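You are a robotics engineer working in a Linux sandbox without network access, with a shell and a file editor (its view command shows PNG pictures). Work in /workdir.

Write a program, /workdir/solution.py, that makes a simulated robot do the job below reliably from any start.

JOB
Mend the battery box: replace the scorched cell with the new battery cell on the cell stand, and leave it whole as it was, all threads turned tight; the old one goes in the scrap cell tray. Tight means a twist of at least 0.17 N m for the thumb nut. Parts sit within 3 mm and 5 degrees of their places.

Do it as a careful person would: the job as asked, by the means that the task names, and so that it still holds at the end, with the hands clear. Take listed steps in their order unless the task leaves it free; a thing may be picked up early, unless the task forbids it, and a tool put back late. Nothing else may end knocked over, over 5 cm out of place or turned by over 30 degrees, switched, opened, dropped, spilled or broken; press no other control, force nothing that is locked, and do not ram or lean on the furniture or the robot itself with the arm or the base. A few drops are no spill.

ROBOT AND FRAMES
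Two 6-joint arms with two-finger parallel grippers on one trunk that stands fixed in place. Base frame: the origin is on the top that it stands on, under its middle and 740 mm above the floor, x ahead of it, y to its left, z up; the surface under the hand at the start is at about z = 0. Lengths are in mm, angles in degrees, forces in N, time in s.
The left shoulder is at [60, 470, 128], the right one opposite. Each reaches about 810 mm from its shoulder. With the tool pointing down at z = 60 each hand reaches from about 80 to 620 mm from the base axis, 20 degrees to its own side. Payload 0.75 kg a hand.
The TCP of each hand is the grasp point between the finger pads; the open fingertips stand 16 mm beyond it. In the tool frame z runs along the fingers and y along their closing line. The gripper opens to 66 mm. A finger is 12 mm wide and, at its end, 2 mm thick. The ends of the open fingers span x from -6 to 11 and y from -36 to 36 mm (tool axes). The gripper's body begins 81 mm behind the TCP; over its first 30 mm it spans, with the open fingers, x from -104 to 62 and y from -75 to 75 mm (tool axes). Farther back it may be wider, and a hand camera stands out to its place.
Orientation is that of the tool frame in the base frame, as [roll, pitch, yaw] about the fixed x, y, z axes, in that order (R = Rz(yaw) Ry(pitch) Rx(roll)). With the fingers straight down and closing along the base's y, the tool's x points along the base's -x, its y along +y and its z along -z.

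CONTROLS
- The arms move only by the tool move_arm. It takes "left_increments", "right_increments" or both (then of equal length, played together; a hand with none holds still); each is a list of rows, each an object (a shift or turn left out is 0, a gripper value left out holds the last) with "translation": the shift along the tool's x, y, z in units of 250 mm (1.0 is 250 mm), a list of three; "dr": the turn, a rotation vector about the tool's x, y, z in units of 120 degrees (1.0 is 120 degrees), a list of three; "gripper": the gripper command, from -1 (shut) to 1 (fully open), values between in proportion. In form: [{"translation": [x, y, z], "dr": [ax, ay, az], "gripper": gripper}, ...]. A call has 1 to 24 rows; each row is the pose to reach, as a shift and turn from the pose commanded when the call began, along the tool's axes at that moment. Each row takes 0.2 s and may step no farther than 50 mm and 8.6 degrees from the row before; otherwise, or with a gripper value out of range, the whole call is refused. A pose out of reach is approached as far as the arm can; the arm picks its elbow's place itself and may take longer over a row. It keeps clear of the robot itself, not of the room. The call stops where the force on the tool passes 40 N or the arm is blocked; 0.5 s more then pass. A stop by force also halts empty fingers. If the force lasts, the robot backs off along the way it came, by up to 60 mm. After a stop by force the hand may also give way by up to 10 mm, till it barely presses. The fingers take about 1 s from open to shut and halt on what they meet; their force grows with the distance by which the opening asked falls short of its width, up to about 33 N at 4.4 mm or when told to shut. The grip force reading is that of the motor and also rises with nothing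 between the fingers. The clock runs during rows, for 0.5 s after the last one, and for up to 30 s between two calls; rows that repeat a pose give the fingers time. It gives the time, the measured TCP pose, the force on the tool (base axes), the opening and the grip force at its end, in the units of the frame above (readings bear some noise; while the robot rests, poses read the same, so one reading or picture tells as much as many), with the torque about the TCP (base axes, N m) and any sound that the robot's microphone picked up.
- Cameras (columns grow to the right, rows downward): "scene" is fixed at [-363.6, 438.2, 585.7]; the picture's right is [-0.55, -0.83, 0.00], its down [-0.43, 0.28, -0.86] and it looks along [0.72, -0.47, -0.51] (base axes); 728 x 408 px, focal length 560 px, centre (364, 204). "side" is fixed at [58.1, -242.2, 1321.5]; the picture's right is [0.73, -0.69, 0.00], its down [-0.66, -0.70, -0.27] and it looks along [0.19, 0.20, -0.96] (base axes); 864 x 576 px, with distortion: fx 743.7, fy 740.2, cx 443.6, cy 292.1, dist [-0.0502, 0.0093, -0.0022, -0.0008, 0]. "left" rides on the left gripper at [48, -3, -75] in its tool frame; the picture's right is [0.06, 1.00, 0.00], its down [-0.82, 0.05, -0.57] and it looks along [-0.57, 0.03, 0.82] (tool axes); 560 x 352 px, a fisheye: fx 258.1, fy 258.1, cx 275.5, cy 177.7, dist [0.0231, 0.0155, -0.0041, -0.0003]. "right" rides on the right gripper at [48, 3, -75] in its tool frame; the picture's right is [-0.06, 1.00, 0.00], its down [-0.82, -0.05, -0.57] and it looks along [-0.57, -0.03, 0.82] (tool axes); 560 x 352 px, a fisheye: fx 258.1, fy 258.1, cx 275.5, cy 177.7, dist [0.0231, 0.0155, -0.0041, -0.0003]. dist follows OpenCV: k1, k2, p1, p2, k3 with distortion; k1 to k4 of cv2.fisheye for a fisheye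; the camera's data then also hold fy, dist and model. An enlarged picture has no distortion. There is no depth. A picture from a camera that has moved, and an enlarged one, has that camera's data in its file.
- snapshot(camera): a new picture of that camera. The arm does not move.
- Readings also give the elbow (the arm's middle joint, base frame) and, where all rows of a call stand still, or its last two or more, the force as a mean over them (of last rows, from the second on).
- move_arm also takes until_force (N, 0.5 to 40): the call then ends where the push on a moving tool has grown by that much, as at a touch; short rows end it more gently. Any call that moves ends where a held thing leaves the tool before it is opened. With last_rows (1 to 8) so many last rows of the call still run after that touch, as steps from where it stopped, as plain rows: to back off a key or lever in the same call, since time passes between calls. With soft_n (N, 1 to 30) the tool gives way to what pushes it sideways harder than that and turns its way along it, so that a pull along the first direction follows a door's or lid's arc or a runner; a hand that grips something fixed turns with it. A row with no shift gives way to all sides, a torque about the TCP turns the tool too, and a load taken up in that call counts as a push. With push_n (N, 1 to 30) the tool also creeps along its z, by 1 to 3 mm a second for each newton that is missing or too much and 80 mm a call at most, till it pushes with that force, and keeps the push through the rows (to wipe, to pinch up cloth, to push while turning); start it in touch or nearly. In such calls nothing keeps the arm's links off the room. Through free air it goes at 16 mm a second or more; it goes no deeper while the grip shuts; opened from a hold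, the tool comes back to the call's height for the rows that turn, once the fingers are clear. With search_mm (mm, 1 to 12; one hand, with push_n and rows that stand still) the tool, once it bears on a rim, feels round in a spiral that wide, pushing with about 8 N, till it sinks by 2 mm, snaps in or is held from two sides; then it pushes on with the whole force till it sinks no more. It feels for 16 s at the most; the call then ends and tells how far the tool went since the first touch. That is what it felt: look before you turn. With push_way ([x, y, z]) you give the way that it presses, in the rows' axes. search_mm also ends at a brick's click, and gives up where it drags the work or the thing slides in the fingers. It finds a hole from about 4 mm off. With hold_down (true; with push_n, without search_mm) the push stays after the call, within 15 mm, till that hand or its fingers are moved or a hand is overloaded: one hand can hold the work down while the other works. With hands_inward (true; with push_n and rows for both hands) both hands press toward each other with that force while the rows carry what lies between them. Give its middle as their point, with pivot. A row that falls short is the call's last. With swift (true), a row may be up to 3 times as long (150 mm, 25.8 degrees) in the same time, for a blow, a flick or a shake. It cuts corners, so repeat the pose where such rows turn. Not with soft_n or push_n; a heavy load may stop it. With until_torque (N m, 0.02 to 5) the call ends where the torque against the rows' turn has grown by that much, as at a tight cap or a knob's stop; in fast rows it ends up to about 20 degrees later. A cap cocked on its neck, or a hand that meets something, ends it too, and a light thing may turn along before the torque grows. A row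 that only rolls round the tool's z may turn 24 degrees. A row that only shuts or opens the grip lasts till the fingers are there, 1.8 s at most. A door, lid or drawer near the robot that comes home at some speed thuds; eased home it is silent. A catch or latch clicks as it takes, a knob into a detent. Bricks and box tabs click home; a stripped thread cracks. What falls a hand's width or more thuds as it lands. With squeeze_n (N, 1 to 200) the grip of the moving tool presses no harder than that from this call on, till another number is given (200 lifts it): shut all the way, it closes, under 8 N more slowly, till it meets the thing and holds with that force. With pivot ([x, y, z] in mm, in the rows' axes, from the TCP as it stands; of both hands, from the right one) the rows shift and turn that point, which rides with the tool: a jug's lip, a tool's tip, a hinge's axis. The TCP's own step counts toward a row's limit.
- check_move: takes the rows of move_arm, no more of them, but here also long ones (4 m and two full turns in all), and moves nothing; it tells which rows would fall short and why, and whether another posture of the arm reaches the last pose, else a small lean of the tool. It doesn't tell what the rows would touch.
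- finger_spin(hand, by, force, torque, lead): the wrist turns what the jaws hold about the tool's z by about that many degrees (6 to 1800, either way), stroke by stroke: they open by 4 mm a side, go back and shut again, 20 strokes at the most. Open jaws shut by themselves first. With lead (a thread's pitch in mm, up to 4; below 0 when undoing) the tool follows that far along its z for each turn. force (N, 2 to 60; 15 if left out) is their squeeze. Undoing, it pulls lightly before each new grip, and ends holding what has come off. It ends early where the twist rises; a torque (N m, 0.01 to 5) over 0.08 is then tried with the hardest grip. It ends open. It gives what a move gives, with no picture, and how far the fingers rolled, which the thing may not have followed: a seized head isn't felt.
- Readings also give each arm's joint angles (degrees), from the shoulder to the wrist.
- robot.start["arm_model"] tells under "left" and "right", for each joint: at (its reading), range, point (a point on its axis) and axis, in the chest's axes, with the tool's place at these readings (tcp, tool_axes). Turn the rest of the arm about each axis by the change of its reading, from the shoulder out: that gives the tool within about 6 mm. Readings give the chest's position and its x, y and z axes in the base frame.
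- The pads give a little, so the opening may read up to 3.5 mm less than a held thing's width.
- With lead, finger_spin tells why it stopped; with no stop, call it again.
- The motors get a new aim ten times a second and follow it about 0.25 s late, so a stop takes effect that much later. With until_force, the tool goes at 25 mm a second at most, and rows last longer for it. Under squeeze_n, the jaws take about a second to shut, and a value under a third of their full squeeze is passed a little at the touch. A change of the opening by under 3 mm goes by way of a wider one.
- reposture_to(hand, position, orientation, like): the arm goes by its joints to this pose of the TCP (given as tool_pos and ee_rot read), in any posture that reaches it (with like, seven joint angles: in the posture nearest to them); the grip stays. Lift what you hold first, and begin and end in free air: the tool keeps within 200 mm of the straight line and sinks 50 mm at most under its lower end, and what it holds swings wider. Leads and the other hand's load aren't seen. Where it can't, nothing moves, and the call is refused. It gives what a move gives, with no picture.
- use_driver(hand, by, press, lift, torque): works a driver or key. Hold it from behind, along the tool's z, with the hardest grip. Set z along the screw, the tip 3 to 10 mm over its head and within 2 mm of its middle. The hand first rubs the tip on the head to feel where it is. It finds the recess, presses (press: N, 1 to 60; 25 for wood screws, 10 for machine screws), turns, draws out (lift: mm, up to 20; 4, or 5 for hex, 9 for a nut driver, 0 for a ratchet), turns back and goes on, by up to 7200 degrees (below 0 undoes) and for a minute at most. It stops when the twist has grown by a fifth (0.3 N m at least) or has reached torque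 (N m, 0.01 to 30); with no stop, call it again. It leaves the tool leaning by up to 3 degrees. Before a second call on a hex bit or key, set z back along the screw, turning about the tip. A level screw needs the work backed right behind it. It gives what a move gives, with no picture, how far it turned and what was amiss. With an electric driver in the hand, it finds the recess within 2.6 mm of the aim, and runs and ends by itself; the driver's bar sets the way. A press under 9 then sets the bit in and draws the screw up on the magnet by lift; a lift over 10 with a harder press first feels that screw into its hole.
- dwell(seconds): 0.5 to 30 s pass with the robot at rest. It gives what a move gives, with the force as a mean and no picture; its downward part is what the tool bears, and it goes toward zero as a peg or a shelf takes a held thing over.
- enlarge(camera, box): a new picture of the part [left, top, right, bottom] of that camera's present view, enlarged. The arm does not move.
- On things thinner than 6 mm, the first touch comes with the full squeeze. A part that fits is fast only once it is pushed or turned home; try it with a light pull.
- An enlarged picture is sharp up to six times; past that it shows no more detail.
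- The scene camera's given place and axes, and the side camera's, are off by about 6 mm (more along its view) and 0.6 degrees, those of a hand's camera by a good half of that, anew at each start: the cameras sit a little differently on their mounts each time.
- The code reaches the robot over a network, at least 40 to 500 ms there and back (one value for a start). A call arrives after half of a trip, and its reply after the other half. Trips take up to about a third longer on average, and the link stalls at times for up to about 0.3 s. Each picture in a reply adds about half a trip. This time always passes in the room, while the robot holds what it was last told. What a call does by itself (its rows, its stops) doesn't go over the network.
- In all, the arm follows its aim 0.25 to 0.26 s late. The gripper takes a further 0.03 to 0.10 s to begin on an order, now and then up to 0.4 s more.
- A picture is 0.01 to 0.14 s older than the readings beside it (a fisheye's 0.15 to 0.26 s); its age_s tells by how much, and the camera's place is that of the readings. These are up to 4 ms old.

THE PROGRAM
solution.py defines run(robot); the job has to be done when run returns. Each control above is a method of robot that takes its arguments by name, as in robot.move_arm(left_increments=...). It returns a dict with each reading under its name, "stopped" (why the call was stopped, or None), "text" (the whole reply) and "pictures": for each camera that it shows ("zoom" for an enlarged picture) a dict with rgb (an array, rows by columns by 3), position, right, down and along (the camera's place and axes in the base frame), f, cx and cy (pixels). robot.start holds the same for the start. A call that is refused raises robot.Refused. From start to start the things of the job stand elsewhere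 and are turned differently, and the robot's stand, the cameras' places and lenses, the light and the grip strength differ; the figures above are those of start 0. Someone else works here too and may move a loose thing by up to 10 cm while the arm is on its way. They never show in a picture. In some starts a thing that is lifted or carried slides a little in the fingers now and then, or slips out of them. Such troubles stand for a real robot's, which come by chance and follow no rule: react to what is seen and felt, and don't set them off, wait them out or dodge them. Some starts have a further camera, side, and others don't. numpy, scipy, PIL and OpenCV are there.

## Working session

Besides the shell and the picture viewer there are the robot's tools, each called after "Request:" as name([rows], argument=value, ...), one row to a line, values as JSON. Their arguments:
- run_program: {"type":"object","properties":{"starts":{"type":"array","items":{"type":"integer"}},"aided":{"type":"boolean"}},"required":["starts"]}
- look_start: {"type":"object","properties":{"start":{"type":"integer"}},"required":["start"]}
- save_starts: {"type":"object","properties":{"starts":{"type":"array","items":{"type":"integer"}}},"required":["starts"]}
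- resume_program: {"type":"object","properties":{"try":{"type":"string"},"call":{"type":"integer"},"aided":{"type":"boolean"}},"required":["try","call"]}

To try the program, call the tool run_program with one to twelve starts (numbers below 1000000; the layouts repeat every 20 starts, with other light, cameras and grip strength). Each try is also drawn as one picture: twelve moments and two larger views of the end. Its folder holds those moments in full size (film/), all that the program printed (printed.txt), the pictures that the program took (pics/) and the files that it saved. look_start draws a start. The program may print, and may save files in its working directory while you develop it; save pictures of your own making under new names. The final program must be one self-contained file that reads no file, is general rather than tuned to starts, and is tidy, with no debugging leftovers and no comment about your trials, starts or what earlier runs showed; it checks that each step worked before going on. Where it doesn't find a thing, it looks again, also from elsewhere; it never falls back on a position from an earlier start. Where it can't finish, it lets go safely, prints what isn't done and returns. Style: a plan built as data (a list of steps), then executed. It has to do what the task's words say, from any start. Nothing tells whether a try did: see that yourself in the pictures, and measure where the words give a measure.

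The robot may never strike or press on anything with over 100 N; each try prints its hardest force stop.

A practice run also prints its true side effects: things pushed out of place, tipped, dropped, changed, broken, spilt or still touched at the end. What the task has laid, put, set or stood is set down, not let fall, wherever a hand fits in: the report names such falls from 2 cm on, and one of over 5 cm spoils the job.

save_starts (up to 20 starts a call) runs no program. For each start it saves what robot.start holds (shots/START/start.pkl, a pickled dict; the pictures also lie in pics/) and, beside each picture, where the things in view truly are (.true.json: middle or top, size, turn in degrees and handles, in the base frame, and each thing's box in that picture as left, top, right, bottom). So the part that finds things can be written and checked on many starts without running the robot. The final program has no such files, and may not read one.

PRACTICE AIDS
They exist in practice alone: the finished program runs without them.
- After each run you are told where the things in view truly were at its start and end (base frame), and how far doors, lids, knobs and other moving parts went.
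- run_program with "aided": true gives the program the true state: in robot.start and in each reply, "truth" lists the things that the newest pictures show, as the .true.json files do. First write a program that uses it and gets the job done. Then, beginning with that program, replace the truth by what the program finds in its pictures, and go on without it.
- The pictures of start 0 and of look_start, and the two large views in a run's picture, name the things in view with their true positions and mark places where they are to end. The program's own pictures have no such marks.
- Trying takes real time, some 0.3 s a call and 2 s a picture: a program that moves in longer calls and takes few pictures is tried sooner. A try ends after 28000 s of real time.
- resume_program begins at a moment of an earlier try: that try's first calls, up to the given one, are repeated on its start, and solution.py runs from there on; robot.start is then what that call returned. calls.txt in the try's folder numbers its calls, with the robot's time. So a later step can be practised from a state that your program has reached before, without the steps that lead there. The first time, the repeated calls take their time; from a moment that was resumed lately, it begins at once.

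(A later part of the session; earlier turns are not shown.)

```bash
cd /workdir/dev; cat src/40_vision.py src/50_arm.py src/55_relief.py
```

```text
# ---------------------------------------------------------------- pictures

class View:
    """A picture with its lens, its colour gradients and its colour classes."""

    def __init__(self, picture):
        u, _, v = np.linalg.svd(np.array([picture["right"], picture["down"], picture["along"]], float).T)
        self.T = pose(picture["position"], u @ v)
        self.f, self.centre = picture["f"], np.array([picture["cx"], picture["cy"]]) - 0.5
        self.focal = np.array([self.f, picture.get("fy") or self.f])
        self.dist = list(picture.get("dist", ()))
        self.rgb = np.ascontiguousarray(picture["rgb"])
        self.h, self.w = self.rgb.shape[:2]
        self.free = np.ones((self.h, self.w), np.uint8)

    @cached_property
    def gradients(self):
        tone = cv2.GaussianBlur(20 * np.sqrt(self.rgb.astype(np.float32) + 10), (0, 0), 1.0)
        return cv2.Sobel(tone, -1, 1, 0, scale=1 / 8), cv2.Sobel(tone, -1, 0, 1, scale=1 / 8)

    @cached_property
    def colours(self):
        r, g, b = np.log(cv2.GaussianBlur(self.rgb.astype(np.float32), (0, 0), 0.8) + 8).transpose(2, 0, 1)
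        gr, gb = g - r, g - b
        green = (gr + 0.5 * gb > 0.27) & (gr > 0.15) & (gb > -0.05)
        return {"green": green, "bare": cv2.erode(np.uint8(green), np.ones((5, 5))) > 0,
                "not green": ~green, "grey": ~green & (gr > -0.25) & (abs(gb) < 0.3),
                "blue": (gr > 0.1) & (gb < -0.2), "purple": (gr < -0.1) & (gb < -0.22),
                "red": (gr < -0.1) & (abs(gb) < -0.7 * gr)}

    def probe(self, colour, X):
        """Which of these points of the camera's frame are in view, and which of them show the colour."""
        uv = self.pixels(X)
        seen = self.shows(uv) & (X[..., 2] > 5)
        u, v = (np.round(uv[..., i]).astype(int) * seen for i in (0, 1))
        return seen, seen & self.colours[colour][v, u]

    def pixels(self, X):
        p = np.clip(X[..., :2] / np.maximum(X[..., 2:], 1.0), -20, 20)
        if self.dist:
            r = norm(p)[..., None] + 1e-9
            if len(self.dist) == 4:
                p = p / r * np.arctan(r) * np.polyval([*self.dist[::-1], 1], np.arctan(r) ** 2)
            else:
                p = p * np.polyval([self.dist[1], self.dist[0], 1], np.minimum(r, 1) ** 2)
        return self.focal * p + self.centre

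    def shows(self, uv):
        u, v = np.round(uv[..., 0]).astype(int), np.round(uv[..., 1]).astype(int)
        inside = (u > 3) & (v > 3) & (u < self.w - 4) & (v < self.h - 4)
        return inside & (self.free[np.clip(v, 0, self.h - 1), np.clip(u, 0, self.w - 1)] > 0)

    def cover(self, X):
        """Leaves out what lies behind the hull of these points."""
        hull = cv2.convexHull(np.clip(self.pixels(X), -2e4, 2e4).astype(np.int32))
        cv2.fillConvexPoly(self.free, hull, 0)
        cv2.polylines(self.free, [hull], True, 0, 8)

    @staticmethod
    def sample(image, uv):
        uv = uv.astype(np.float32)
        return cv2.remap(image, uv[..., 0], uv[..., 1], cv2.INTER_LINEAR)

    def contrast(self, uv, n):
        """Strength of an edge across the normals n."""
        gx, gy = (self.sample(g, uv) for g in self.gradients)
        nx, ny = n[..., :1].astype(np.float32), n[..., 1:].astype(np.float32)
        return np.maximum(norm(gx * nx + gy * ny) - norm(gy * nx - gx * ny), 0)

    def nearest_edges(self, uv, n, reach):
        """Distance along each normal to the likeliest edge, and a weight for it."""
        offsets = 0.5 * np.arange(-int(2 * reach) - 2, int(2 * reach) + 3)
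        r = self.contrast(uv[:, None] + offsets[None, :, None] * n[:, None], n[:, None])
        mid = r[:, 1:-1]
        peaks = (mid >= r[:, :-2]) & (mid > r[:, 2:])
        merit = peaks * mid / (mid + 5) * np.exp(-0.5 * (1.3 * offsets[1:-1] / reach) ** 2)
        k, i = np.arange(len(r)), merit.argmax(1) + 1
        a, b, c = r[k, i - 1], r[k, i], r[k, i + 1]
        distance = offsets[i] + 0.25 * np.clip((a - c) / np.minimum(a - 2 * b + c, -1e-6), -1, 1)
        return distance, np.where((merit.max(1) > 0) & (b > 1.5), b / (b + 4), 0)


def search(kind, view, centre, radius, rest=np.eye(4), count=6, step=4.0):
    """The likeliest poses of a part that rests on the green table, by its colour, each with a score up to 1."""
    spots, ring = apply(rest, kind.spots).round(), kind.ring(9)
    n, pad = int(radius / step), int(norm(ring).max() / step) + 2
    line = step * np.arange(-n - pad, n + pad + 1)

    def plan_view(colour, z):
        points = lattice(centre[0] + line, centre[1] + line, [z]).reshape(len(line), len(line), 3)
        return np.array(view.probe(colour, apply(inv(view.T), points)), np.float32)

    def share(layers, points, yaw, least_seen):
        cells = pad + np.round(points @ rot_z(yaw).T / step).astype(int)
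        seen, match = sum(layers[p[2]][:, i:i + 2 * n + 1, j:j + 2 * n + 1] for p, (i, j, _) in zip(points, cells))
        return match / np.maximum(seen, least_seen * len(points))

    body = {z: plan_view(kind.colour, z) for z in set(spots[:, 2])}
    ground = {0: np.max([plan_view(colour, 0) for colour in kind.upright.ground], 0)}
    yaws = [0] if kind.round else np.arange(0, 360 if rest[2, 3] else kind.period, 7.5) - 90
    scores = np.array([share(body, spots, yaw, 0.8) * share(ground, ring, yaw, 0.6) for yaw in yaws])
    found = []
    while len(found) < count and scores.max() > 0.2:
        k, i, j = np.unravel_index(scores.argmax(), scores.shape)
        found.append((scores[k, i, j], flat(centre[0] + line[pad + i], centre[1] + line[pad + j], yaws[k]) @ rest))
        scores[np.arange(k - 3, k + 4) % len(yaws), max(i - 4, 0):i + 5, max(j - 4, 0):j + 5] = 0
    return found


class Fit:
    """Lays the edges of some shapes onto a picture, starting from an uncertain pose in the camera's frame.

    shift is the twist from that pose to the one found and info what the edges alone know of it. support is the
    share of the visible edge points that lie on an edge of the picture, endwise that share for edges across y."""

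    def __init__(self, view, shapes, start, cov, screens=(), step=None, rises=()):
        self.view, self.shapes, self.start, self.screens = view, shapes, start, screens
        self.step = step or max(1.0, 4 * start[2, 3] / view.f)
        self.cov = cov + 1e-6 * np.eye(6)
        self.prior = np.linalg.inv(self.cov)
        self.shift, self.info, self.support, self.endwise, self.count = np.zeros(6), np.zeros((6, 6)), 0.0, 0.0, 0
        P, D = self.visible(start)
        guesses = self.guesses(P, D) + [np.array([0, 0, z, 0, 0, 0]) for z in rises] if len(P) >= 12 else []
        results = [r for r in map(self.refine, guesses) if r]
        if results:
            self.ray = P.mean(0) - inv(start)[:3, 3]
            _, self.shift, self.info, self.support, self.endwise, self.count = max(results, key=lambda r: r[0])
        self.T = start @ twist(self.shift)

    def unscreened(self, X):
        keep = np.ones(len(X), bool)
        for shapes, S in self.screens:
            keep &= ~hidden(shapes, inv(S)[:3, 3], apply(inv(S), X))
        return keep

    def likeness(self, kind):
        """How much of what was found has the colour of this kind of part."""
        X = apply(self.T, kind.spots)
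        seen, match = self.view.probe(kind.colour, X[self.unscreened(X)])
        return (match.sum() + 0.5) / (seen.sum() + 1)

    def visible(self, T):
        eye = inv(T)[:3, 3]
        P, D = outline(self.shapes, eye, self.step)
        X = apply(T, P)
        keep = (X[:, 2] > 10) & self.view.shows(self.view.pixels(X))
        P, D = P[keep], D[keep]
        keep = ~hidden(self.shapes, eye, P) & self.unscreened(apply(self.start, P))
        return P[keep], D[keep]

    def project(self, T, P, D):
        """Pixels, edge normals, and how a twist of the shapes moves the pixels."""
        X = apply(T, P)
        lens = np.zeros((len(P), 2, 3))
        lens[:, 0, 0] = lens[:, 1, 1] = 1
        lens[:, :, 2] = -X[:, :2] / X[:, 2:]
        lens = (lens * (self.view.f / X[:, 2])[:, None, None]) @ T[:3, :3]
        t = np.einsum("nij,nj->ni", lens, D)
        n = np.c_[-t[:, 1], t[:, 0]] / (norm(t)[:, None] + 1e-9)
        J = np.concatenate([lens, RAD * np.cross(P[:, None], lens)], 2)
        return self.view.pixels(X), n, J, np.minimum(norm(t) * self.step / 3, 1)

    def guesses(self, P, D):
        """The best few twists on a grid over the three ways in which the outline is least sure."""
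        pick = slice(None, None, max(1, len(P) // 130))
        uv, n, J, share = self.project(self.start, P[pick], D[pick])
        root = np.linalg.cholesky(self.cov)
        _, spread, ways = np.linalg.svd(np.einsum("ni,nij->nj", n, J) @ root / np.sqrt(len(uv)), full_matrices=False)
        counts = np.minimum(np.round(3.2 * spread[:3] / 1.6), [22, 16, 5]).astype(int)
        axes = [np.arange(-c, c + 1) * 3.2 / max(c, 1) for c in counts]
        grid = np.stack(np.meshgrid(*axes), -1).reshape(-1, 3)
        grid = grid[norm(grid) < 3.6]
        twists = grid @ ways[:3] @ root.T
        r = self.view.contrast(uv + np.einsum("nij,kj->kni", J, twists, optimize=True), n[None])
        score = (r / (r + 5)) @ share / share.sum() * (1 - 0.012 * norm(grid) ** 2)
        found = [np.zeros(6)]
        while len(found) < 4 and score.max() > 0:
            best = score.argmax()
            if grid[best].any():
                found.append(twists[best])
            score[norm((grid - grid[best]) * spread[:3]) < 3.5] = 0
        return found

    def refine(self, x):
        for i, reach in enumerate((6, 5, 4, 4, 3, 3, 2, 2, 1.5)):
            T = self.start @ twist(x)
            if i % 3 == 0:
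                P, D = self.visible(T)
                if len(P) < 12:
                    return None
            uv, n, J, share = self.project(T, P, D)
            J = np.einsum("ni,nij->nj", n, J)
            distance, strength = self.view.nearest_edges(uv, n, reach)
            dx = np.zeros(6)
            for _ in range(4):
                weight = share * strength / (1 + ((distance - J @ dx) / (0.3 * reach)) ** 2) / (0.7 * reach) ** 2
                info = J.T @ (J * weight[:, None])
                dx = np.linalg.solve(info + self.prior, J.T @ (weight * distance) - self.prior @ x)
            x = untwist(twist(x) @ twist(dx))
        on_edge, across = (abs(distance - J @ dx) < 1.2) & (strength > 0), share * (abs(D[:, 1]) < 0.7)
        merit = share @ (on_edge * strength) / share.sum() - 0.003 * x @ self.prior @ x
        return merit, x, info, share @ on_edge / share.sum(), (across @ on_edge + 3) / (across.sum() + 3), len(P)


# ---------------------------------------------------------------- what is known, and how surely

class Belief:
    """One Gaussian over the errors of both arms and the poses of all things."""

    def __init__(self):
        self.cov, self.owners = np.zeros((0, 0)), []

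    def add(self, owner, sigma):
        owner.slot = slice(len(self.cov), len(self.cov) + len(sigma))
        self.cov = np.pad(self.cov, (0, len(sigma)))
        self.owners.append(owner)
        self.reset(owner, np.diag(np.square(sigma)))

    def reset(self, owner, cov):
        self.cov[owner.slot] = 0
        self.cov[:, owner.slot] = 0
        self.cov[owner.slot, owner.slot] = cov

    def loosen(self, owner, cov):
        self.cov[owner.slot, owner.slot] += cov

    def fade(self, index, keep, sigma):
        self.cov[index] *= keep[:, None]
        self.cov[:, index] *= keep
        self.cov[index, index] += (1 - keep ** 2) * sigma ** 2

    def absorb(self, H, fit, size_doubt=0.0):
        """Takes in a fit whose twist depends on the unknowns by H; its distance is as doubtful as its size."""
        floor = np.diag(np.square([0.1, 0.1, 0.15, 0.08, 0.08, 0.06]))
        floor[:3, :3] += size_doubt ** 2 * np.outer(fit.ray, fit.ray)
        soften = np.linalg.inv(np.eye(6) + fit.info @ (fit.cov + floor))
        PH = self.cov @ H.T
        dx = PH @ soften @ (fit.info + fit.prior) @ fit.shift
        self.cov = self.cov - PH @ soften @ fit.info @ PH.T
        self.cov = (self.cov + self.cov.T) / 2
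        for owner in self.owners:
            owner.nudge(dx[owner.slot])


# ---------------------------------------------------------------- the arms

SHOULDER, UPPER_ARM, FOREARM, HAND = np.array([60.0, 470.0, 128.0]), 306.0, 300.0, 200.0
ELBOW_CRANK = 11.31
DEAD_BAND = np.array([0.27, 0.65, 0.38, 0.12, 0.12, 0.40])     # what friction holds each joint back by
TIP_X, TIP_Z = 3.5, 16.0                                       # middle of the fingertips in the tool frame
# An arm's unknown errors: joint zeros, sag, joint gains, the stand, the camera's mount, local play.
ARM_SIGMA = np.r_[1.2, 2, 2, 3, 3, 3, [0.8] * 3, [0.8] * 6, 10, 10, 2, 0.3, 0.3, 1.2,
                  [3] * 3, [0.35] * 3, 0.07, 0.09, 0.09, 0.12, 0.12, 0.12]
ZEROS, SAG, GAINS, STAND, MOUNT, PLAY = (slice(a, b) for a, b in ((0, 6), (6, 9), (9, 15), (15, 21), (21, 27), (27, 33)))


def finger_edges(opening):
    w = opening / 2 - 0.1
    return [Line(np.multiply(a, (1, s, 1)), np.multiply(b, (1, s, 1))) for s in (-1, 1) for a, b in (
        ((8.5, w, 16), (-1.45, w, 16)),
        ((-1.45, w, 16), (-14.5, w + 3.67, -20)),
        ((8.5, w + 1.9, 16), (12.4, w + 11.04, -4)))]


def finger_hulls(opening):
    w = opening / 2
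    hull = np.array([(8.5, w, 16), (-1.5, w, 16), (8.5, w + 1.9, 16), (-14.5, w + 3.4, -20), (-30, w + 3.4, -62),
                     (17, w + 22, -27), (17, w + 45, -30), (0, w + 45, -62), (15, w + 3.4, -66)])
    return [hull, hull * (1, -1, 1)]


def hand_bulk(opening):
    """Points all over the underside of the hand, in the tool frame: fingers, camera, rail and bracket."""
    fingers = np.vstack(finger_hulls(opening))
    return np.vstack([fingers, (fingers + np.roll(fingers, 3, 0)) / 2, lattice((35, 65), (-20, 20), [-62]),
                      lattice(np.linspace(-38, 38, 4), np.linspace(-75, 75, 7), [-81]),
                      lattice(np.linspace(-118, -58, 4), (-25, 0, 25), [-81])])


class Arm:
    """One arm: where its tool truly is, and moves that allow for the friction of its joints."""

    def __init__(self, robot, name, belief, readings):
        self.robot, self.name, self.belief, self.readings = robot, name, belief, readings
        self.side = 1 if name == "right" else -1
        self.shoulder = SHOULDER * (1, -self.side, 1)
        self.errors = np.zeros(len(ARM_SIGMA))
        belief.add(self, ARM_SIGMA)
        self.q = self.joints()
        self.lens = robot.start["pictures"][name]
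        self.mount = inv(self.nominal(self.q)) @ View(self.lens).T
        self.stations = [self.from_polar(210, self.side * bearing, 0, 312) for bearing in (110, 75, 40, 5)]
        self.home, self.held = self.stations[-1], None
        self.forget_command()

    # -- kinematics

    def chain(self, q):
        """The tool's pose by the motors alone, with the joints' axes and places."""
        s = self.side
        turret = rot_z(s * q[0])
< truncated lines 302-307 >
...der, self.shoulder, elbow, wrist, wrist, wrist]
        return pose(wrist + HAND * hand[:, 2], hand), np.array(axes), np.array(places)

    def nominal(self, q):
        return self.chain(q)[0]

    def jacobian(self, q):
        T, axes, places = self.chain(q)
        return np.vstack([RAD * np.cross(axes, T[:3, 3] - places).T, axes.T])

    def true(self, q, errors=None):
        e = self.errors if errors is None else errors
        upper, fore, hand = np.sin(RAD * np.array([q[1] + ELBOW_CRANK, q[1] + q[2], q[1] + q[2] + q[4]]))
        dq = e[ZEROS] + e[PLAY] + e[GAINS] * (q - (55, 5, 90, 0, 85, -30)) / 100
        dq[[1, 2, 4]] += e[SAG] * (upper + 0.6 * fore + 0.15 * hand, fore + 0.25 * hand, hand)
        return twist(e[STAND]) @ self.nominal(q + dq)

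    def polar(self, T):
        """Distance and bearing of a tool pose from the shoulder, and its heading beyond that bearing."""
        out = T[:2, 3] - self.shoulder[:2]
        bearing = np.arctan2(out[1], out[0]) / RAD
        return norm(out), bearing, wrap(heading_of(T) - bearing)

    def from_polar(self, distance, bearing, swivel, z):
        return pointing_down((*self.shoulder[:2] + distance * rot_z(bearing)[:2, 0], z), bearing + swivel)

    def solve(self, T, q=None):
        """Joint readings at which the tool truly has the pose T; None if it is out of reach."""
        if q is None:
            _, bearing, swivel = self.polar(T @ pose((0, 0, -HAND)))
            q = [self.side * bearing, 5, 90, 0, 80, -self.side * swivel]
        q = np.array(q, float)
        for _ in range(25):
            now = self.true(q)
            miss = np.r_[T[:3, 3] - now[:3, 3], untwist(T @ inv(now))[3:]]
            if abs(miss).max() < 0.01:
                return q if 17 < q[2] < 165 and -90 < q[1] < 68 and q[4] < 123 and abs(q[5]) < 170 else None
            J = self.jacobian(q)
            dq = np.linalg.solve(J.T @ J + 1e-4 * np.eye(6), J.T @ miss)
            q += dq * min(1, 20 / abs(dq).max())
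        return None

    def joints(self):
        """The joint readings, sharpened with the finer reading of the tool's place."""
        q = np.delete(self.readings[self.name + "_joint angles"], 2).astype(float)
        J = self.jacobian(q)[:3]
        miss = self.readings[self.name + "_tool_pos"] - self.nominal(q)[:3, 3]
        return q + J.T @ np.linalg.solve(J @ J.T + 14 * np.eye(3), miss)

    @property
    def tool(self):
        return self.true(self.q)

    @property
    def opening(self):
        return self.readings[self.name + "_grip_width"]

    @property
    def push(self):
        return self.readings[self.name + "_wrist_force"][2]

    @property
    def torque(self):
        """The wrist's torque in the sense that tightens a nut, with the joint's friction in it."""
        return self.readings[self.name + "_moment"][2]

    def eye(self, errors=None):
        """The camera's pose in the tool frame."""
        return self.mount @ twist((self.errors if errors is None else errors)[MOUNT])

    def nudge(self, dx):
        self.errors += dx

    # -- motion

    def forget_command(self):
        self.command, self.doubt = self.q.copy(), np.ones(6)

    def call(self, control, **arguments):
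        reply = getattr(self.robot, control)(**arguments)
        self.readings.update(reply)
        q = self.joints()
        keep = np.full(6, 0.96 * np.exp(-abs(q - self.q).max() / 15))
        self.errors[PLAY] *= keep
        self.belief.fade(np.arange(self.slot.start, self.slot.stop)[PLAY], keep, ARM_SIGMA[PLAY])
        self.q = q
        return reply

    def send(self, steps, openings, **options):
        """One call of rows, each a twist from the commanded pose; openings maps rows to jaw openings."""
        rows = [{"translation": list(np.round(s[:3] / 250, 6)), "dr": list(np.round(s[3:] / 120, 6))} for s in steps]
        for i, opening in openings.items():
            if opening is not None:
                rows[i]["gripper"] = float(np.clip(opening / 33 - 1, -1, 1))
        stopped = self.call("move_arm", **{self.name + "_increments": rows}, **options)["stopped"]
        if stopped:
            self.forget_command()
        if self.held and self.opening < self.held.kind.width - 6:
            raise Slip(self.held)
        return stopped or ""

    def play(self, commands, opening=None):
        """Sends joint commands, one a row."""
        for first in range(0, len(commands), 24):
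            batch, here = commands[first:first + 24], inv(self.nominal(self.command))
            self.command = batch[-1].copy()
            stopped = self.send([untwist(here @ self.nominal(c)) for c in batch], {0: opening})
            if stopped:
                raise Trouble(stopped)

    def move(self, *waypoints, pace=35.0, **options):
        """Takes the tool along straight lines through true poses, pace mm a row."""
        path, T = [self.q], self.tool
        for goal in waypoints:
            gap = untwist(inv(T) @ goal)
            n = int(np.ceil(max(norm(gap[:3]) / pace, norm(gap[3:]) / 6.5, 1e-6)))
            for i in range(1, n + 1):
                path.append(self.solve(between(T, goal, i / n), path[-1]))
                if path[-1] is None:
                    raise Trouble(f"the {self.name} hand does not reach {np.round(goal[:3, 3])}")
            T = goal
        self.follow(path, **options)

    def follow(self, path, opening=None, touching=False):
        """Leads each joint by its dead band and, in free air, learns from where it comes to rest."""
        last = path[-1] - path[-2]
        if abs(last).max() > 1.5:
            path = path[:-1] + [path[-1] - share * last for share in (0.3, 0.08, 0)]
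        moved = abs(path[-1] - path[0]) > 0.06
        commands = [b + DEAD_BAND * np.sign(b - a) * (moved | (abs(b - a) > 0.06)) for a, b in zip(path, path[1:])]
        self.doubt = np.minimum(self.doubt + 0.004 + 2e-4 * norm(path[-1] - path[0]) ** 2, 1)
        self.play(commands, opening)
        if not touching:
            gain = moved * self.doubt / (self.doubt + 0.02)
            self.command += gain * np.clip(self.q - path[-1], -1.0, 1.0)
            self.doubt *= 1 - gain

    def grip(self, opening):
        self.play([self.command] * 2, opening)

    def sink(self, depth):
        self.play([self.command + np.linalg.solve(self.jacobian(self.q), (0, 0, -depth, 0, 0, 0))])

    def relax(self):
        self.play([self.q] * 2)

    def roll(self, angle, pace=23.5, lead=0.0, jaws=(None, None), **options):
        """Turns the hand about its fingers, following a thread's lead; jaws are the openings before and after."""
        n = int(abs(angle) / pace) + 1
        shares = np.r_[[0] * (jaws[0] is not None), np.arange(1, n + 1) / n, 1, 1]
        screw = np.array([0, 0, lead * angle / 360, 0, 0, angle])
        self.command += np.linalg.solve(self.jacobian(self.q), np.r_[screw[2] * self.nominal(self.q)[:3, 2], 0, 0, 0])
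        self.command[5] += self.side * angle
        stopped = self.send(np.outer(shares, screw), {0: jaws[0], -1: jaws[1]}, **options)
        if stopped and "torque" not in stopped and "left the tool" not in stopped:
            raise Trouble(stopped)
        return "torque" in stopped

    # -- the hand's camera

    def snapshot(self):
        self.call("dwell", seconds=0.5)
        return self.aligned(self.robot.snapshot(camera=self.name)["pictures"][self.name])

    def aligned(self, picture):
        """The picture as a view from where the camera truly is, without the fingers."""
        view = View(picture)
        view.T = self.tool @ self.eye()
        for hull in finger_hulls(self.opening):
            view.cover(apply(inv(self.eye()), hull))
        return view

    def picture(self, points, margin=1.2):
        """An enlarged picture that holds these points of the tool frame, as far as the camera sees them."""
        X = apply(inv(self.eye()), points)
        slopes = np.clip(X[:, :2] / np.maximum(X[:, 2:], 1.0), (-1.3, -0.9), (1.3, 0.9))
        middle, half = (slopes.max(0) + slopes.min(0)) / 2, np.maximum(margin * np.ptp(slopes, axis=0) / 2, 0.2)
        corners = middle + half * np.array([[-1, -1], [-1, 1], [1, -1], [1, 1]])
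        angle = np.arctan(norm(corners))
        angle *= np.polyval([*self.lens["dist"][::-1], 1], angle ** 2)
        u, v = ((self.lens["cx"], self.lens["cy"]) + self.lens["f"] * corners * (angle / norm(corners))[:, None]).T
        h, w = self.lens["rgb"].shape[:2]
        box = np.clip([u[:2].max(), v[::2].max(), u[2:].min(), v[1::2].min()], [0, 0, 40, 40], [w - 40, h - 40, w, h])
        self.call("dwell", seconds=0.5)
        return self.aligned(self.robot.enlarge(camera=self.name, box=[int(round(b)) for b in box])["pictures"]["zoom"])


# ---------------------------------------------------------------- the table

WORK_AREA = (200, 0), 420                              # middle and half width of what the hands reach
TRAVEL_HEIGHT, CARRY_HEIGHT = 90.0, 28.0               # kept over the table by the empty hand, and by a part in it
HEADROOM = 15.0                                        # kept over what stands on the table
ELBOW_ROOM, ELBOW_SLOPE = 100, 2.8                     # near the work, things are no higher than this or lean away
POLE_FOOT, POLE_RADIUS, POLE_SLOPE = 45.0, 25.0, -0.58  # the robot's own camera pole, which leans back


class Relief:
    """How high things stand on the table, on a grid."""

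    STEP, CORNER, SIZE, CEILING = 10.0, np.array([-300.0, -750.0]), (105, 151), 280.0

    def __init__(self, heights=None):
        self.heights = np.full(self.SIZE, self.CEILING) if heights is None else heights

    @classmethod
    def carved(cls, views, known):
        """All but the known things. Space counts as free where the green top was seen through it."""
        levels = np.arange(0, cls.CEILING + 1, 20)
        points = lattice(*(c + cls.STEP * np.arange(n) for c, n in zip(cls.CORNER, cls.SIZE)), levels)
        free = points[:, 2] == cls.CEILING
        for view in views:
            free[~free] = view.probe("bare", apply(inv(view.T), points[~free]))[1]
        seen, bare = sum(np.int32(view.probe("bare", apply(inv(view.T), points[::len(levels)]))) for view in views)
        free[::len(levels)] &= bare > 0.45 * seen        # shiny things mirror the top in some views
        relief = cls(levels[free.reshape(*cls.SIZE, -1).argmax(2)])
        under, near = (np.any([relief.footprint(apply(t.world, t.kind.bulk(margin))) for t in known], 0)
                       for margin in (20, ELBOW_ROOM))
        relief.heights[under] = 0
        depth = cls.STEP * (cv2.distanceTransform(np.uint8(relief.heights > 20), cv2.DIST_L2, 5) - 1)
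        relief.heights[near] = np.minimum(relief.heights, np.maximum(ELBOW_SLOPE * depth, ELBOW_ROOM))[near]
        for side in (-1, 1):
            relief.heights[relief.footprint(SHOULDER * (1, side, 1) + outline([Round(125, 0)], SHOULDER, 30)[0])] = 60
        for z in range(40, 320, 20):
            radius = POLE_RADIUS if z > 100 else POLE_FOOT
            relief.stand(outline([Round(radius, z + radius / 2, x=POLE_SLOPE * max(z - 80, 0))], np.zeros(3), 9)[0])
        return relief

    def footprint(self, points):
        mask = np.zeros(self.SIZE, np.uint8)
        cells = np.round((points[:, :2] - self.CORNER) / self.STEP)[:, ::-1].astype(np.int32)
        return cv2.fillConvexPoly(mask, cv2.convexHull(cells), 1) > 0

    def stand(self, points):
        self.heights = np.maximum(self.heights, self.footprint(points) * points[:, 2].max())

    def furnished(self, things, margin):
        """With these things standing on it, and all made wider by the margin."""
        relief = Relief(self.heights)
        for thing in things:
            relief.stand(apply(thing.world, thing.kind.bulk()))
        size = 2 * int(margin / self.STEP) + 1
        return Relief(cv2.dilate(relief.heights, cv2.getStructuringElement(cv2.MORPH_ELLIPSE, (size, size))))

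    def at(self, points):
        cells = np.clip(np.round((points[..., :2] - self.CORNER) / self.STEP).astype(int), 0, np.subtract(self.SIZE, 1))
        return self.heights[cells[..., 0], cells[..., 1]]

    def clearance(self, points):
        """How far the points lie above what stands on the table."""
        heights = self.at(points)
        return np.where(heights > 0, points[..., 2] - heights, 1e3).min(-1)


def route(arm, goal, bulk, relief):
    """The cheapest way from above the tool to above the goal, as its cost and its waypoints. Height is costly."""
    level, step, slope = (CARRY_HEIGHT, 14, 3.3) if arm.held else (TRAVEL_HEIGHT, 22, 1.5)
    ends = np.array([[*arm.polar(T), *untwist(inv(pointing_down(T[:3, 3], heading_of(T))) @ T)] for T in (arm.tool, goal)])
    length = norm(goal[:2, 3] - arm.tool[:2, 3])
    shares = np.linspace(0, 1, 2 + int(max(length / step, abs(np.diff(ends[:, 1] + ends[:, 2])[0]) / 10)))
    detours = lattice(np.roll(np.arange(-14, 6), -14) * step, np.roll(np.arange(-7, 8), -7) * 9)
    floors = np.minimum(level, 20 + 2 * length * np.minimum(shares, 1 - shares))
    stages, cost = [], np.where(detours.any(1), np.inf, 0)
    for knot, floor in zip(ends[0] + np.outer(shares, ends[1] - ends[0]), floors):
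        distance, heading = knot[0] + detours[:, 0], knot[1] + knot[2] + detours[:, 1]
        place = complex(*arm.shoulder[:2]) + distance * np.exp(1j * RAD * knot[1])
        x, y, z = apply(pointing_down((0, 0, 0), 0) @ twist(knot[3:]), bulk).T
        points = place[:, None] + np.exp(1j * RAD * heading)[:, None] * (x + 1j * y)
        top = np.sqrt(np.maximum((UPPER_ARM + FOREARM - 12) ** 2 - distance ** 2, 0)) + SHOULDER[2] - HAND
        need = HEADROOM - relief.clearance(np.stack([points.real, points.imag, z + 0 * points.real], -1))
        need = np.maximum(need, np.minimum(floor - z.min(), np.maximum(top, 20 - z.min())))
        price = 1 + (np.maximum(need + z.min() - level, 0) / 50) ** 2 + np.maximum(need - top, 0) + np.maximum(200 - distance, 0)
        came_from = None
        if stages:
            gaps = np.hypot(abs(place[:, None] - stages[-1][0]), 1.2 * (heading[:, None] - stages[-1][1]))
            costs = np.where(gaps < 2.3 * step, gaps * price[:, None] + cost, np.inf)
            came_from, cost = costs.argmin(1), costs.min(1)
        stages.append((place, heading, need, twist(knot[3:]), came_from))
    poses, i = [], 0
    for place, heading, need, lean, came_from in stages[::-1]:
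        poses.insert(0, pointing_down((place[i].real, place[i].imag, need[i]), heading[i]) @ lean)
        i = i if came_from is None else came_from[i]
    path = np.array(poses)[:, :3, 3]
    path[[0, -1], 2] = np.maximum(path[[0, -1], 2], (arm.tool[2, 3], goal[2, 3]))
    along = np.r_[0, np.cumsum(norm(np.diff(path[:, :2], axis=0)))]
    arch = np.minimum(np.maximum.accumulate(path[:, 2]), np.maximum.accumulate(path[::-1, 2])[::-1])
    heights = (arch - slope * abs(along - along[:, None])).max(1)
    return cost[0], [at_height(T, z) for T, z in zip(poses, heights)]
```

```bash
cd /workdir/dev; cat src/60_bench.py
```

```text
# ---------------------------------------------------------------- the bench: where things are

# How far a thing may have shifted between two looks, as a rule and at worst (its own axes; mm, degrees).
DRIFT = {"fixed": ([0] * 6, [0] * 6),
         "carrier": ([0.6, 0.6, 0, 0, 0.2, 0.3], [2, 2, 0, 0, 0.3, 1]),
         "box": ([0.6, 0.6, 0.2, 0.15, 0.3, 0.3], [2.5, 2.5, 5, 2, 2, 2]),
         "hand": ([0.2, 0.7, 0.8, 1, 0.4, 0.4], [0.3, 3, 7, 7, 1, 1]),
         "table": ([1.5, 1.5, 0, 0, 0, 1], [9, 9, 0.5, 0.5, 0.5, 7])}
DRIFT["tray"] = DRIFT["table"]
RISES = {"hand": np.arange(-12, 5, 2.0)}       # heights to which it may have slid
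EDGE_DOUBT = 0.12       # how far light and blur shift a part's outline


class Thing:
    """A part with its pose T: in the tool frame while a hand holds it, else in the base frame."""

    def __init__(self, name, kind, belief, seat=None):
        self.name, self.kind, self.seat = name, kind, seat
        self.T, self.place, self.holder = None, None, None
        self.awry = False       # held so that it has to be set down and gripped anew
        belief.add(self, np.zeros(6))

    @property
    def world(self):
        return self.holder.tool @ self.T if self.holder else self.T

    @property
    def entry(self):
        """How far above its seat it meets the rods or the rim of its pocket."""
        if self.kind.upright in (NEW_CELL, OLD_CELL):
            return POCKET_TOP - self.seat[2, 3]
        return ROD_TOP - (HOOD_TOP - 3 if self.kind is HOOD else self.seat[2, 3])

    def nudge(self, dx):
        if self.place:
            self.T = self.T @ twist(dx)

    def spread(self, sigma):
        """A covariance for its pose, from sigmas about its grip if it is held, else along its axes set level."""
        frame = pose((0, 0, self.kind.grip)) if self.holder else pose(R=self.T[:3, :3].T @ rot_z(yaw_of(self.T)))
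        A = adjoint(frame) * sigma
        return A @ A.T


class Bench:
    """Both arms, the things, and the ways of seeing them."""

    def __init__(self, robot):
        self.robot, self.belief, self.relief = robot, Belief(), Relief()
        readings = dict(robot.start)
        self.arms = [Arm(robot, name, self.belief, readings) for name in ("right", "left")]
        self.things = {name: Thing(name, kind, self.belief, seat) for name, kind, seat in INVENTORY}
        self.nest, self.carrier = self.things["nest"], self.things["carrier"]
        self.overviews = []

    def note(self, thing, place, T=None, sigma=np.zeros(6), holder=None):
        """Takes it that the thing is at a new place; at None, it has to be looked for."""
        if thing.holder:
            thing.T, thing.holder.held, thing.awry = thing.world, None, False
        thing.place, thing.holder, thing.T = place, holder, thing.T if T is None else T
        if holder:
            holder.held = thing
        self.belief.reset(thing, thing.spread(sigma))

    def seat_of(self, thing):
        return self.carrier.T @ thing.seat

    def standing(self, margin, but=()):
        things = [t for t in self.things.values() if t.place and not t.holder and t not in but]
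        return self.relief.furnished(things, margin)

    def route(self, arm, goal, opening=None):
        bulk = hand_bulk(max(arm.opening, opening or 0))
        if arm.held:
            bulk = np.vstack([bulk, apply(arm.held.T, arm.held.kind.bulk())])
        return route(arm, goal, bulk, self.standing(20))

    def travel(self, arm, goal, opening=None):
        opening = None if arm.held else opening
        _, way = self.route(arm, goal, opening)
        if way[0][2, 3] > arm.tool[2, 3] + 4:
            arm.move(way[0], pace=20)
        arm.move(*way[1:], pace=17 if arm.held else 35, opening=opening)
        if way[-1][2, 3] > goal[2, 3] + 1:
            arm.move(goal, pace=20)

    # -- measuring

    def sighting(self, arm, T, holder=None):
        """The pose T in the arm's camera, and how that depends on the arms' errors."""
        def seen(errors):
            camera = arm.true(arm.q, errors[arm]) @ arm.eye(errors[arm])
            return inv(camera) @ (holder.true(holder.q, errors[holder]) @ T if holder else T)

        errors = {a: a.errors for a in self.arms}
        Z, H = seen(errors), np.zeros((6, len(self.belief.cov)))
        for a in {arm, holder or arm}:
            nudges = 0.01 * np.eye(len(ARM_SIGMA))
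            H[:, a.slot] = np.transpose([100 * untwist(inv(Z) @ seen({**errors, a: a.errors + d})) for d in nudges])
        return Z, H

    def screens(self, view, but):
        return [(t.kind.shapes, inv(view.T) @ t.world) for t in self.things.values() if t.place and t is not but]

    def measure(self, arm, thing, view):
        """Looks for the thing about where it should be; what is seen corrects its pose and the arm's errors."""
        view.T = arm.tool @ arm.eye()
        Z, H = self.sighting(arm, thing.T, thing.holder)
        H[:, thing.slot] = np.eye(6)
        screens, drifts = self.screens(view, thing), [*map(thing.spread, DRIFT.get(thing.name, DRIFT[thing.place]))]
        near = far = Fit(view, thing.kind.shapes, Z, H @ self.belief.cov @ H.T + drifts[0], screens)
        if near.support < 0.81:
            far = Fit(view, thing.kind.shapes, Z, H @ self.belief.cov @ H.T + drifts[1], screens, rises=RISES.get(thing.place, ()))
        sunk = thing.place == "box" and thing.T[2, 3] + far.shift[2] < min(thing.seat[2, 3], HOOD_TOP) - 1.5
        shifted = not sunk and min(far.support * min(far.count / (near.count + 1), 1), 0.88) > near.support + 0.07
        fit = far if shifted else near
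        strayed = thing.place == "table" and not thing.kind.round and (shifted or fit.endwise < 0.38)
        if strayed or fit.support < (0.6 if thing.kind.width else 0.5):
            return False
        self.belief.loosen(thing, drifts[int(shifted)])
        self.belief.absorb(H, fit, EDGE_DOUBT / thing.kind.half[0])
        return True

    def look(self, arm, *things, margin=1.25):
        """Measures the things in one picture; tells whether the last one was seen."""
        points = np.vstack([apply(inv(arm.tool) @ t.world, t.kind.bulk(8, 40)) for t in things])
        view = arm.picture(points, margin)
        return [self.measure(arm, thing, view) for thing in things][-1]

    def expect(self, arm, thing):
        """Looks at a thing that no hand holds; if it isn't there, it counts as lost."""
        if not self.look(arm, *[self.nest] * (thing.place == "box"), thing):
            if thing.place != "box":
                self.note(thing, None)
            raise Trouble(f"the {thing.name} is not seen where it should be")

    def sight_fingers(self, arm):
        """Finds how the camera sits on the hand."""
        for opening in (30, 60):
            arm.grip(opening)
            edges = finger_edges(arm.opening)
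            view = arm.picture(outline(edges, None, 5)[0], 1.4)
            view.free[:] = 1
            Z, H = self.sighting(arm, np.eye(4), arm)
            fit = Fit(view, edges, Z, H @ self.belief.cov @ H.T, step=2)
            if fit.support < 0.7:
                raise Trouble(f"the {arm.name} fingers are not seen")
            self.belief.absorb(H, fit)

    # -- searching

    def overview(self, arm):
        self.overviews.append((arm, arm.snapshot(), arm.q))

    def overview_pictures(self):
        for arm, view, q in self.overviews:
            view.T = arm.true(q) @ arm.eye()
        return [view for _, view, _ in self.overviews]

    def nearest_arm(self, T):
        return min(self.arms, key=lambda arm: arm.polar(T)[0])

    def face(self, arm, T, height, aside=0.0):
        """Brings the hand's camera to look down on a place, from as near as there is room."""
        self.use(arm)
        (distance, bearing, _), relief = arm.polar(T), self.standing(30)
        for back in range(0, 400, 20):
            goal = arm.from_polar(max(distance - height / 4 - back, 180), bearing + aside, -3 * aside, height + back / 2)
            if arm.solve(raised(goal, 20)) is not None and relief.clearance(apply(goal, hand_bulk(66))) > 0:
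                return self.travel(arm, goal, 66)

    def find(self, thing):
        """Looks for a loose thing: round its last place, then from other sides, then all over the table."""
        if thing.T is not None:
            last = flat(*thing.T[:2, 3], 0)
            arm = self.nearest_arm(last)
            for height, aside in ((200, 0), (240, 12), (240, -12)):
                self.face(arm, last, height, aside)
                view = arm.picture(apply(inv(arm.tool) @ last, lattice((-160, 160), (-160, 160), [0])), 1)
                if self.find_in(thing, [view], last[:2, 3], 170):
                    return
        for arm in self.arms:
            self.use(arm)
            for station in arm.stations[::-1]:
                self.travel(arm, station, 66)
                if self.find_in(thing, [arm.snapshot()], *WORK_AREA):
                    return
        raise Trouble(f"the {thing.name} is nowhere to be seen")

    def candidates(self, thing, views, centre, radius):
        """What in these views might be the thing, lying any way: merit, kind and pose, the best first."""
        def rated(kind, view, T, sigma):
            fit = Fit(view, kind.shapes, inv(view.T) @ T, np.diag(np.square(sigma)), self.screens(view, thing))
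            merit = min(fit.support, fit.endwise + 0.25) * (0.5 + 0.5 * min(fit.likeness(kind) / 0.85, 1))
            return merit * (fit.count > 30) - 0.04 * (tilt_of(T) > 3), kind, view.T @ fit.T

        found = []
        if thing.seat is not None and abs(self.seat_of(thing)[:2, 3] - centre).max() < radius:
            perches = lattice([0], [0], np.arange(0, thing.entry + 4, 5), (0, -7, 7), [0], [0])
            found += [rated(thing.kind.upright, view, self.seat_of(thing) @ twist(perch), [2, 2, 3, 3, 3, 2])
                      for view, perch in product(views, perches)]
        for view, other in product(views, self.things.values()):
            if other.place in ("table", "fixed", "box") and other.kind is not TRAY:
                X = apply(inv(view.T) @ other.T, other.kind.bulk(-3, 200))
                if X[:, 2].min() > 10:
                    view.cover(X)
        for kind in thing.kind.lies:
            for rest in kind.rests():
                sigma = [4, 5, 6, 4, 8, 5] if rest[2, 3] else [3 + kind.half[0] / 10] * 2 + [3, 1, 1, 5 + 100 / kind.half[1]]
                hits = [(*hit, view) for view in views for hit in search(kind, view, centre, radius, rest)]
                hits.sort(key=lambda hit: -hit[0])
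                found += [rated(kind, view, T, sigma) for _, T, view in hits[:6 + len(views)]]
        return sorted(found, key=lambda f: -f[0])

    def find_in(self, thing, views, centre, radius):
        """Takes a close look at the likeliest few of what might be the thing in these views."""
        tried = []
        for merit, kind, T in self.candidates(thing, views, centre, radius):
            if merit > 0.3 and len(tried) < 3 and all(norm(T[:2, 3] - place) > 30 for place in tried):
                tried.append(T[:2, 3])
                if self.identify(thing, kind, T):
                    return True
        return False

    def identify(self, thing, kind, T):
        """Notes the thing if it is seen about T from near by."""
        arm, last = self.nearest_arm(T), thing.T
        for aside in (0, 10, -10):
            self.face(arm, T, 70 + kind.height + kind.half[1], aside)
            view = arm.picture(apply(inv(arm.tool) @ T, kind.bulk(35, 200)), 1)
            merit, kind, T = next(iter(self.candidates(thing, [view], T[:2, 3], 28)), (0, kind, T))
            if not 0.5 < merit < 0.7:
                break
        if merit < 0.7:
            return False
        thing.kind = kind
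        if last is not None and T[:3, 0] @ last[:3, 0] < 0 and kind is kind.upright:
            T = T @ flat(0, 0, 180)
        if thing.seat is not None and norm(T[:2, 3] - self.seat_of(thing)[:2, 3]) < 12:
            self.note(thing, "box", T, DRIFT["box"][1])
        elif tilt_of(T) > 6 or view.probe("green", apply(inv(view.T) @ T, kind.ring(9)))[1].mean() < 0.2:
            self.note(thing, "table", T, [4, 4, 3, 3, 3, 4])
        else:
            self.note(thing, "table", flat(*T[:2, 3], yaw_of(T)), [4, 4, 0.1, 0.1, 0.1, 4])
        if not self.look(arm, thing):
            self.note(thing, None, last)
        return bool(thing.place)

    def use(self, arm):
        """Takes the other hand out of this one's way."""
        for other in self.arms:
            if other is not arm and norm(other.tool[:3, 3] - other.home[:3, 3]) > 60:
                self.travel(other, other.home)
```

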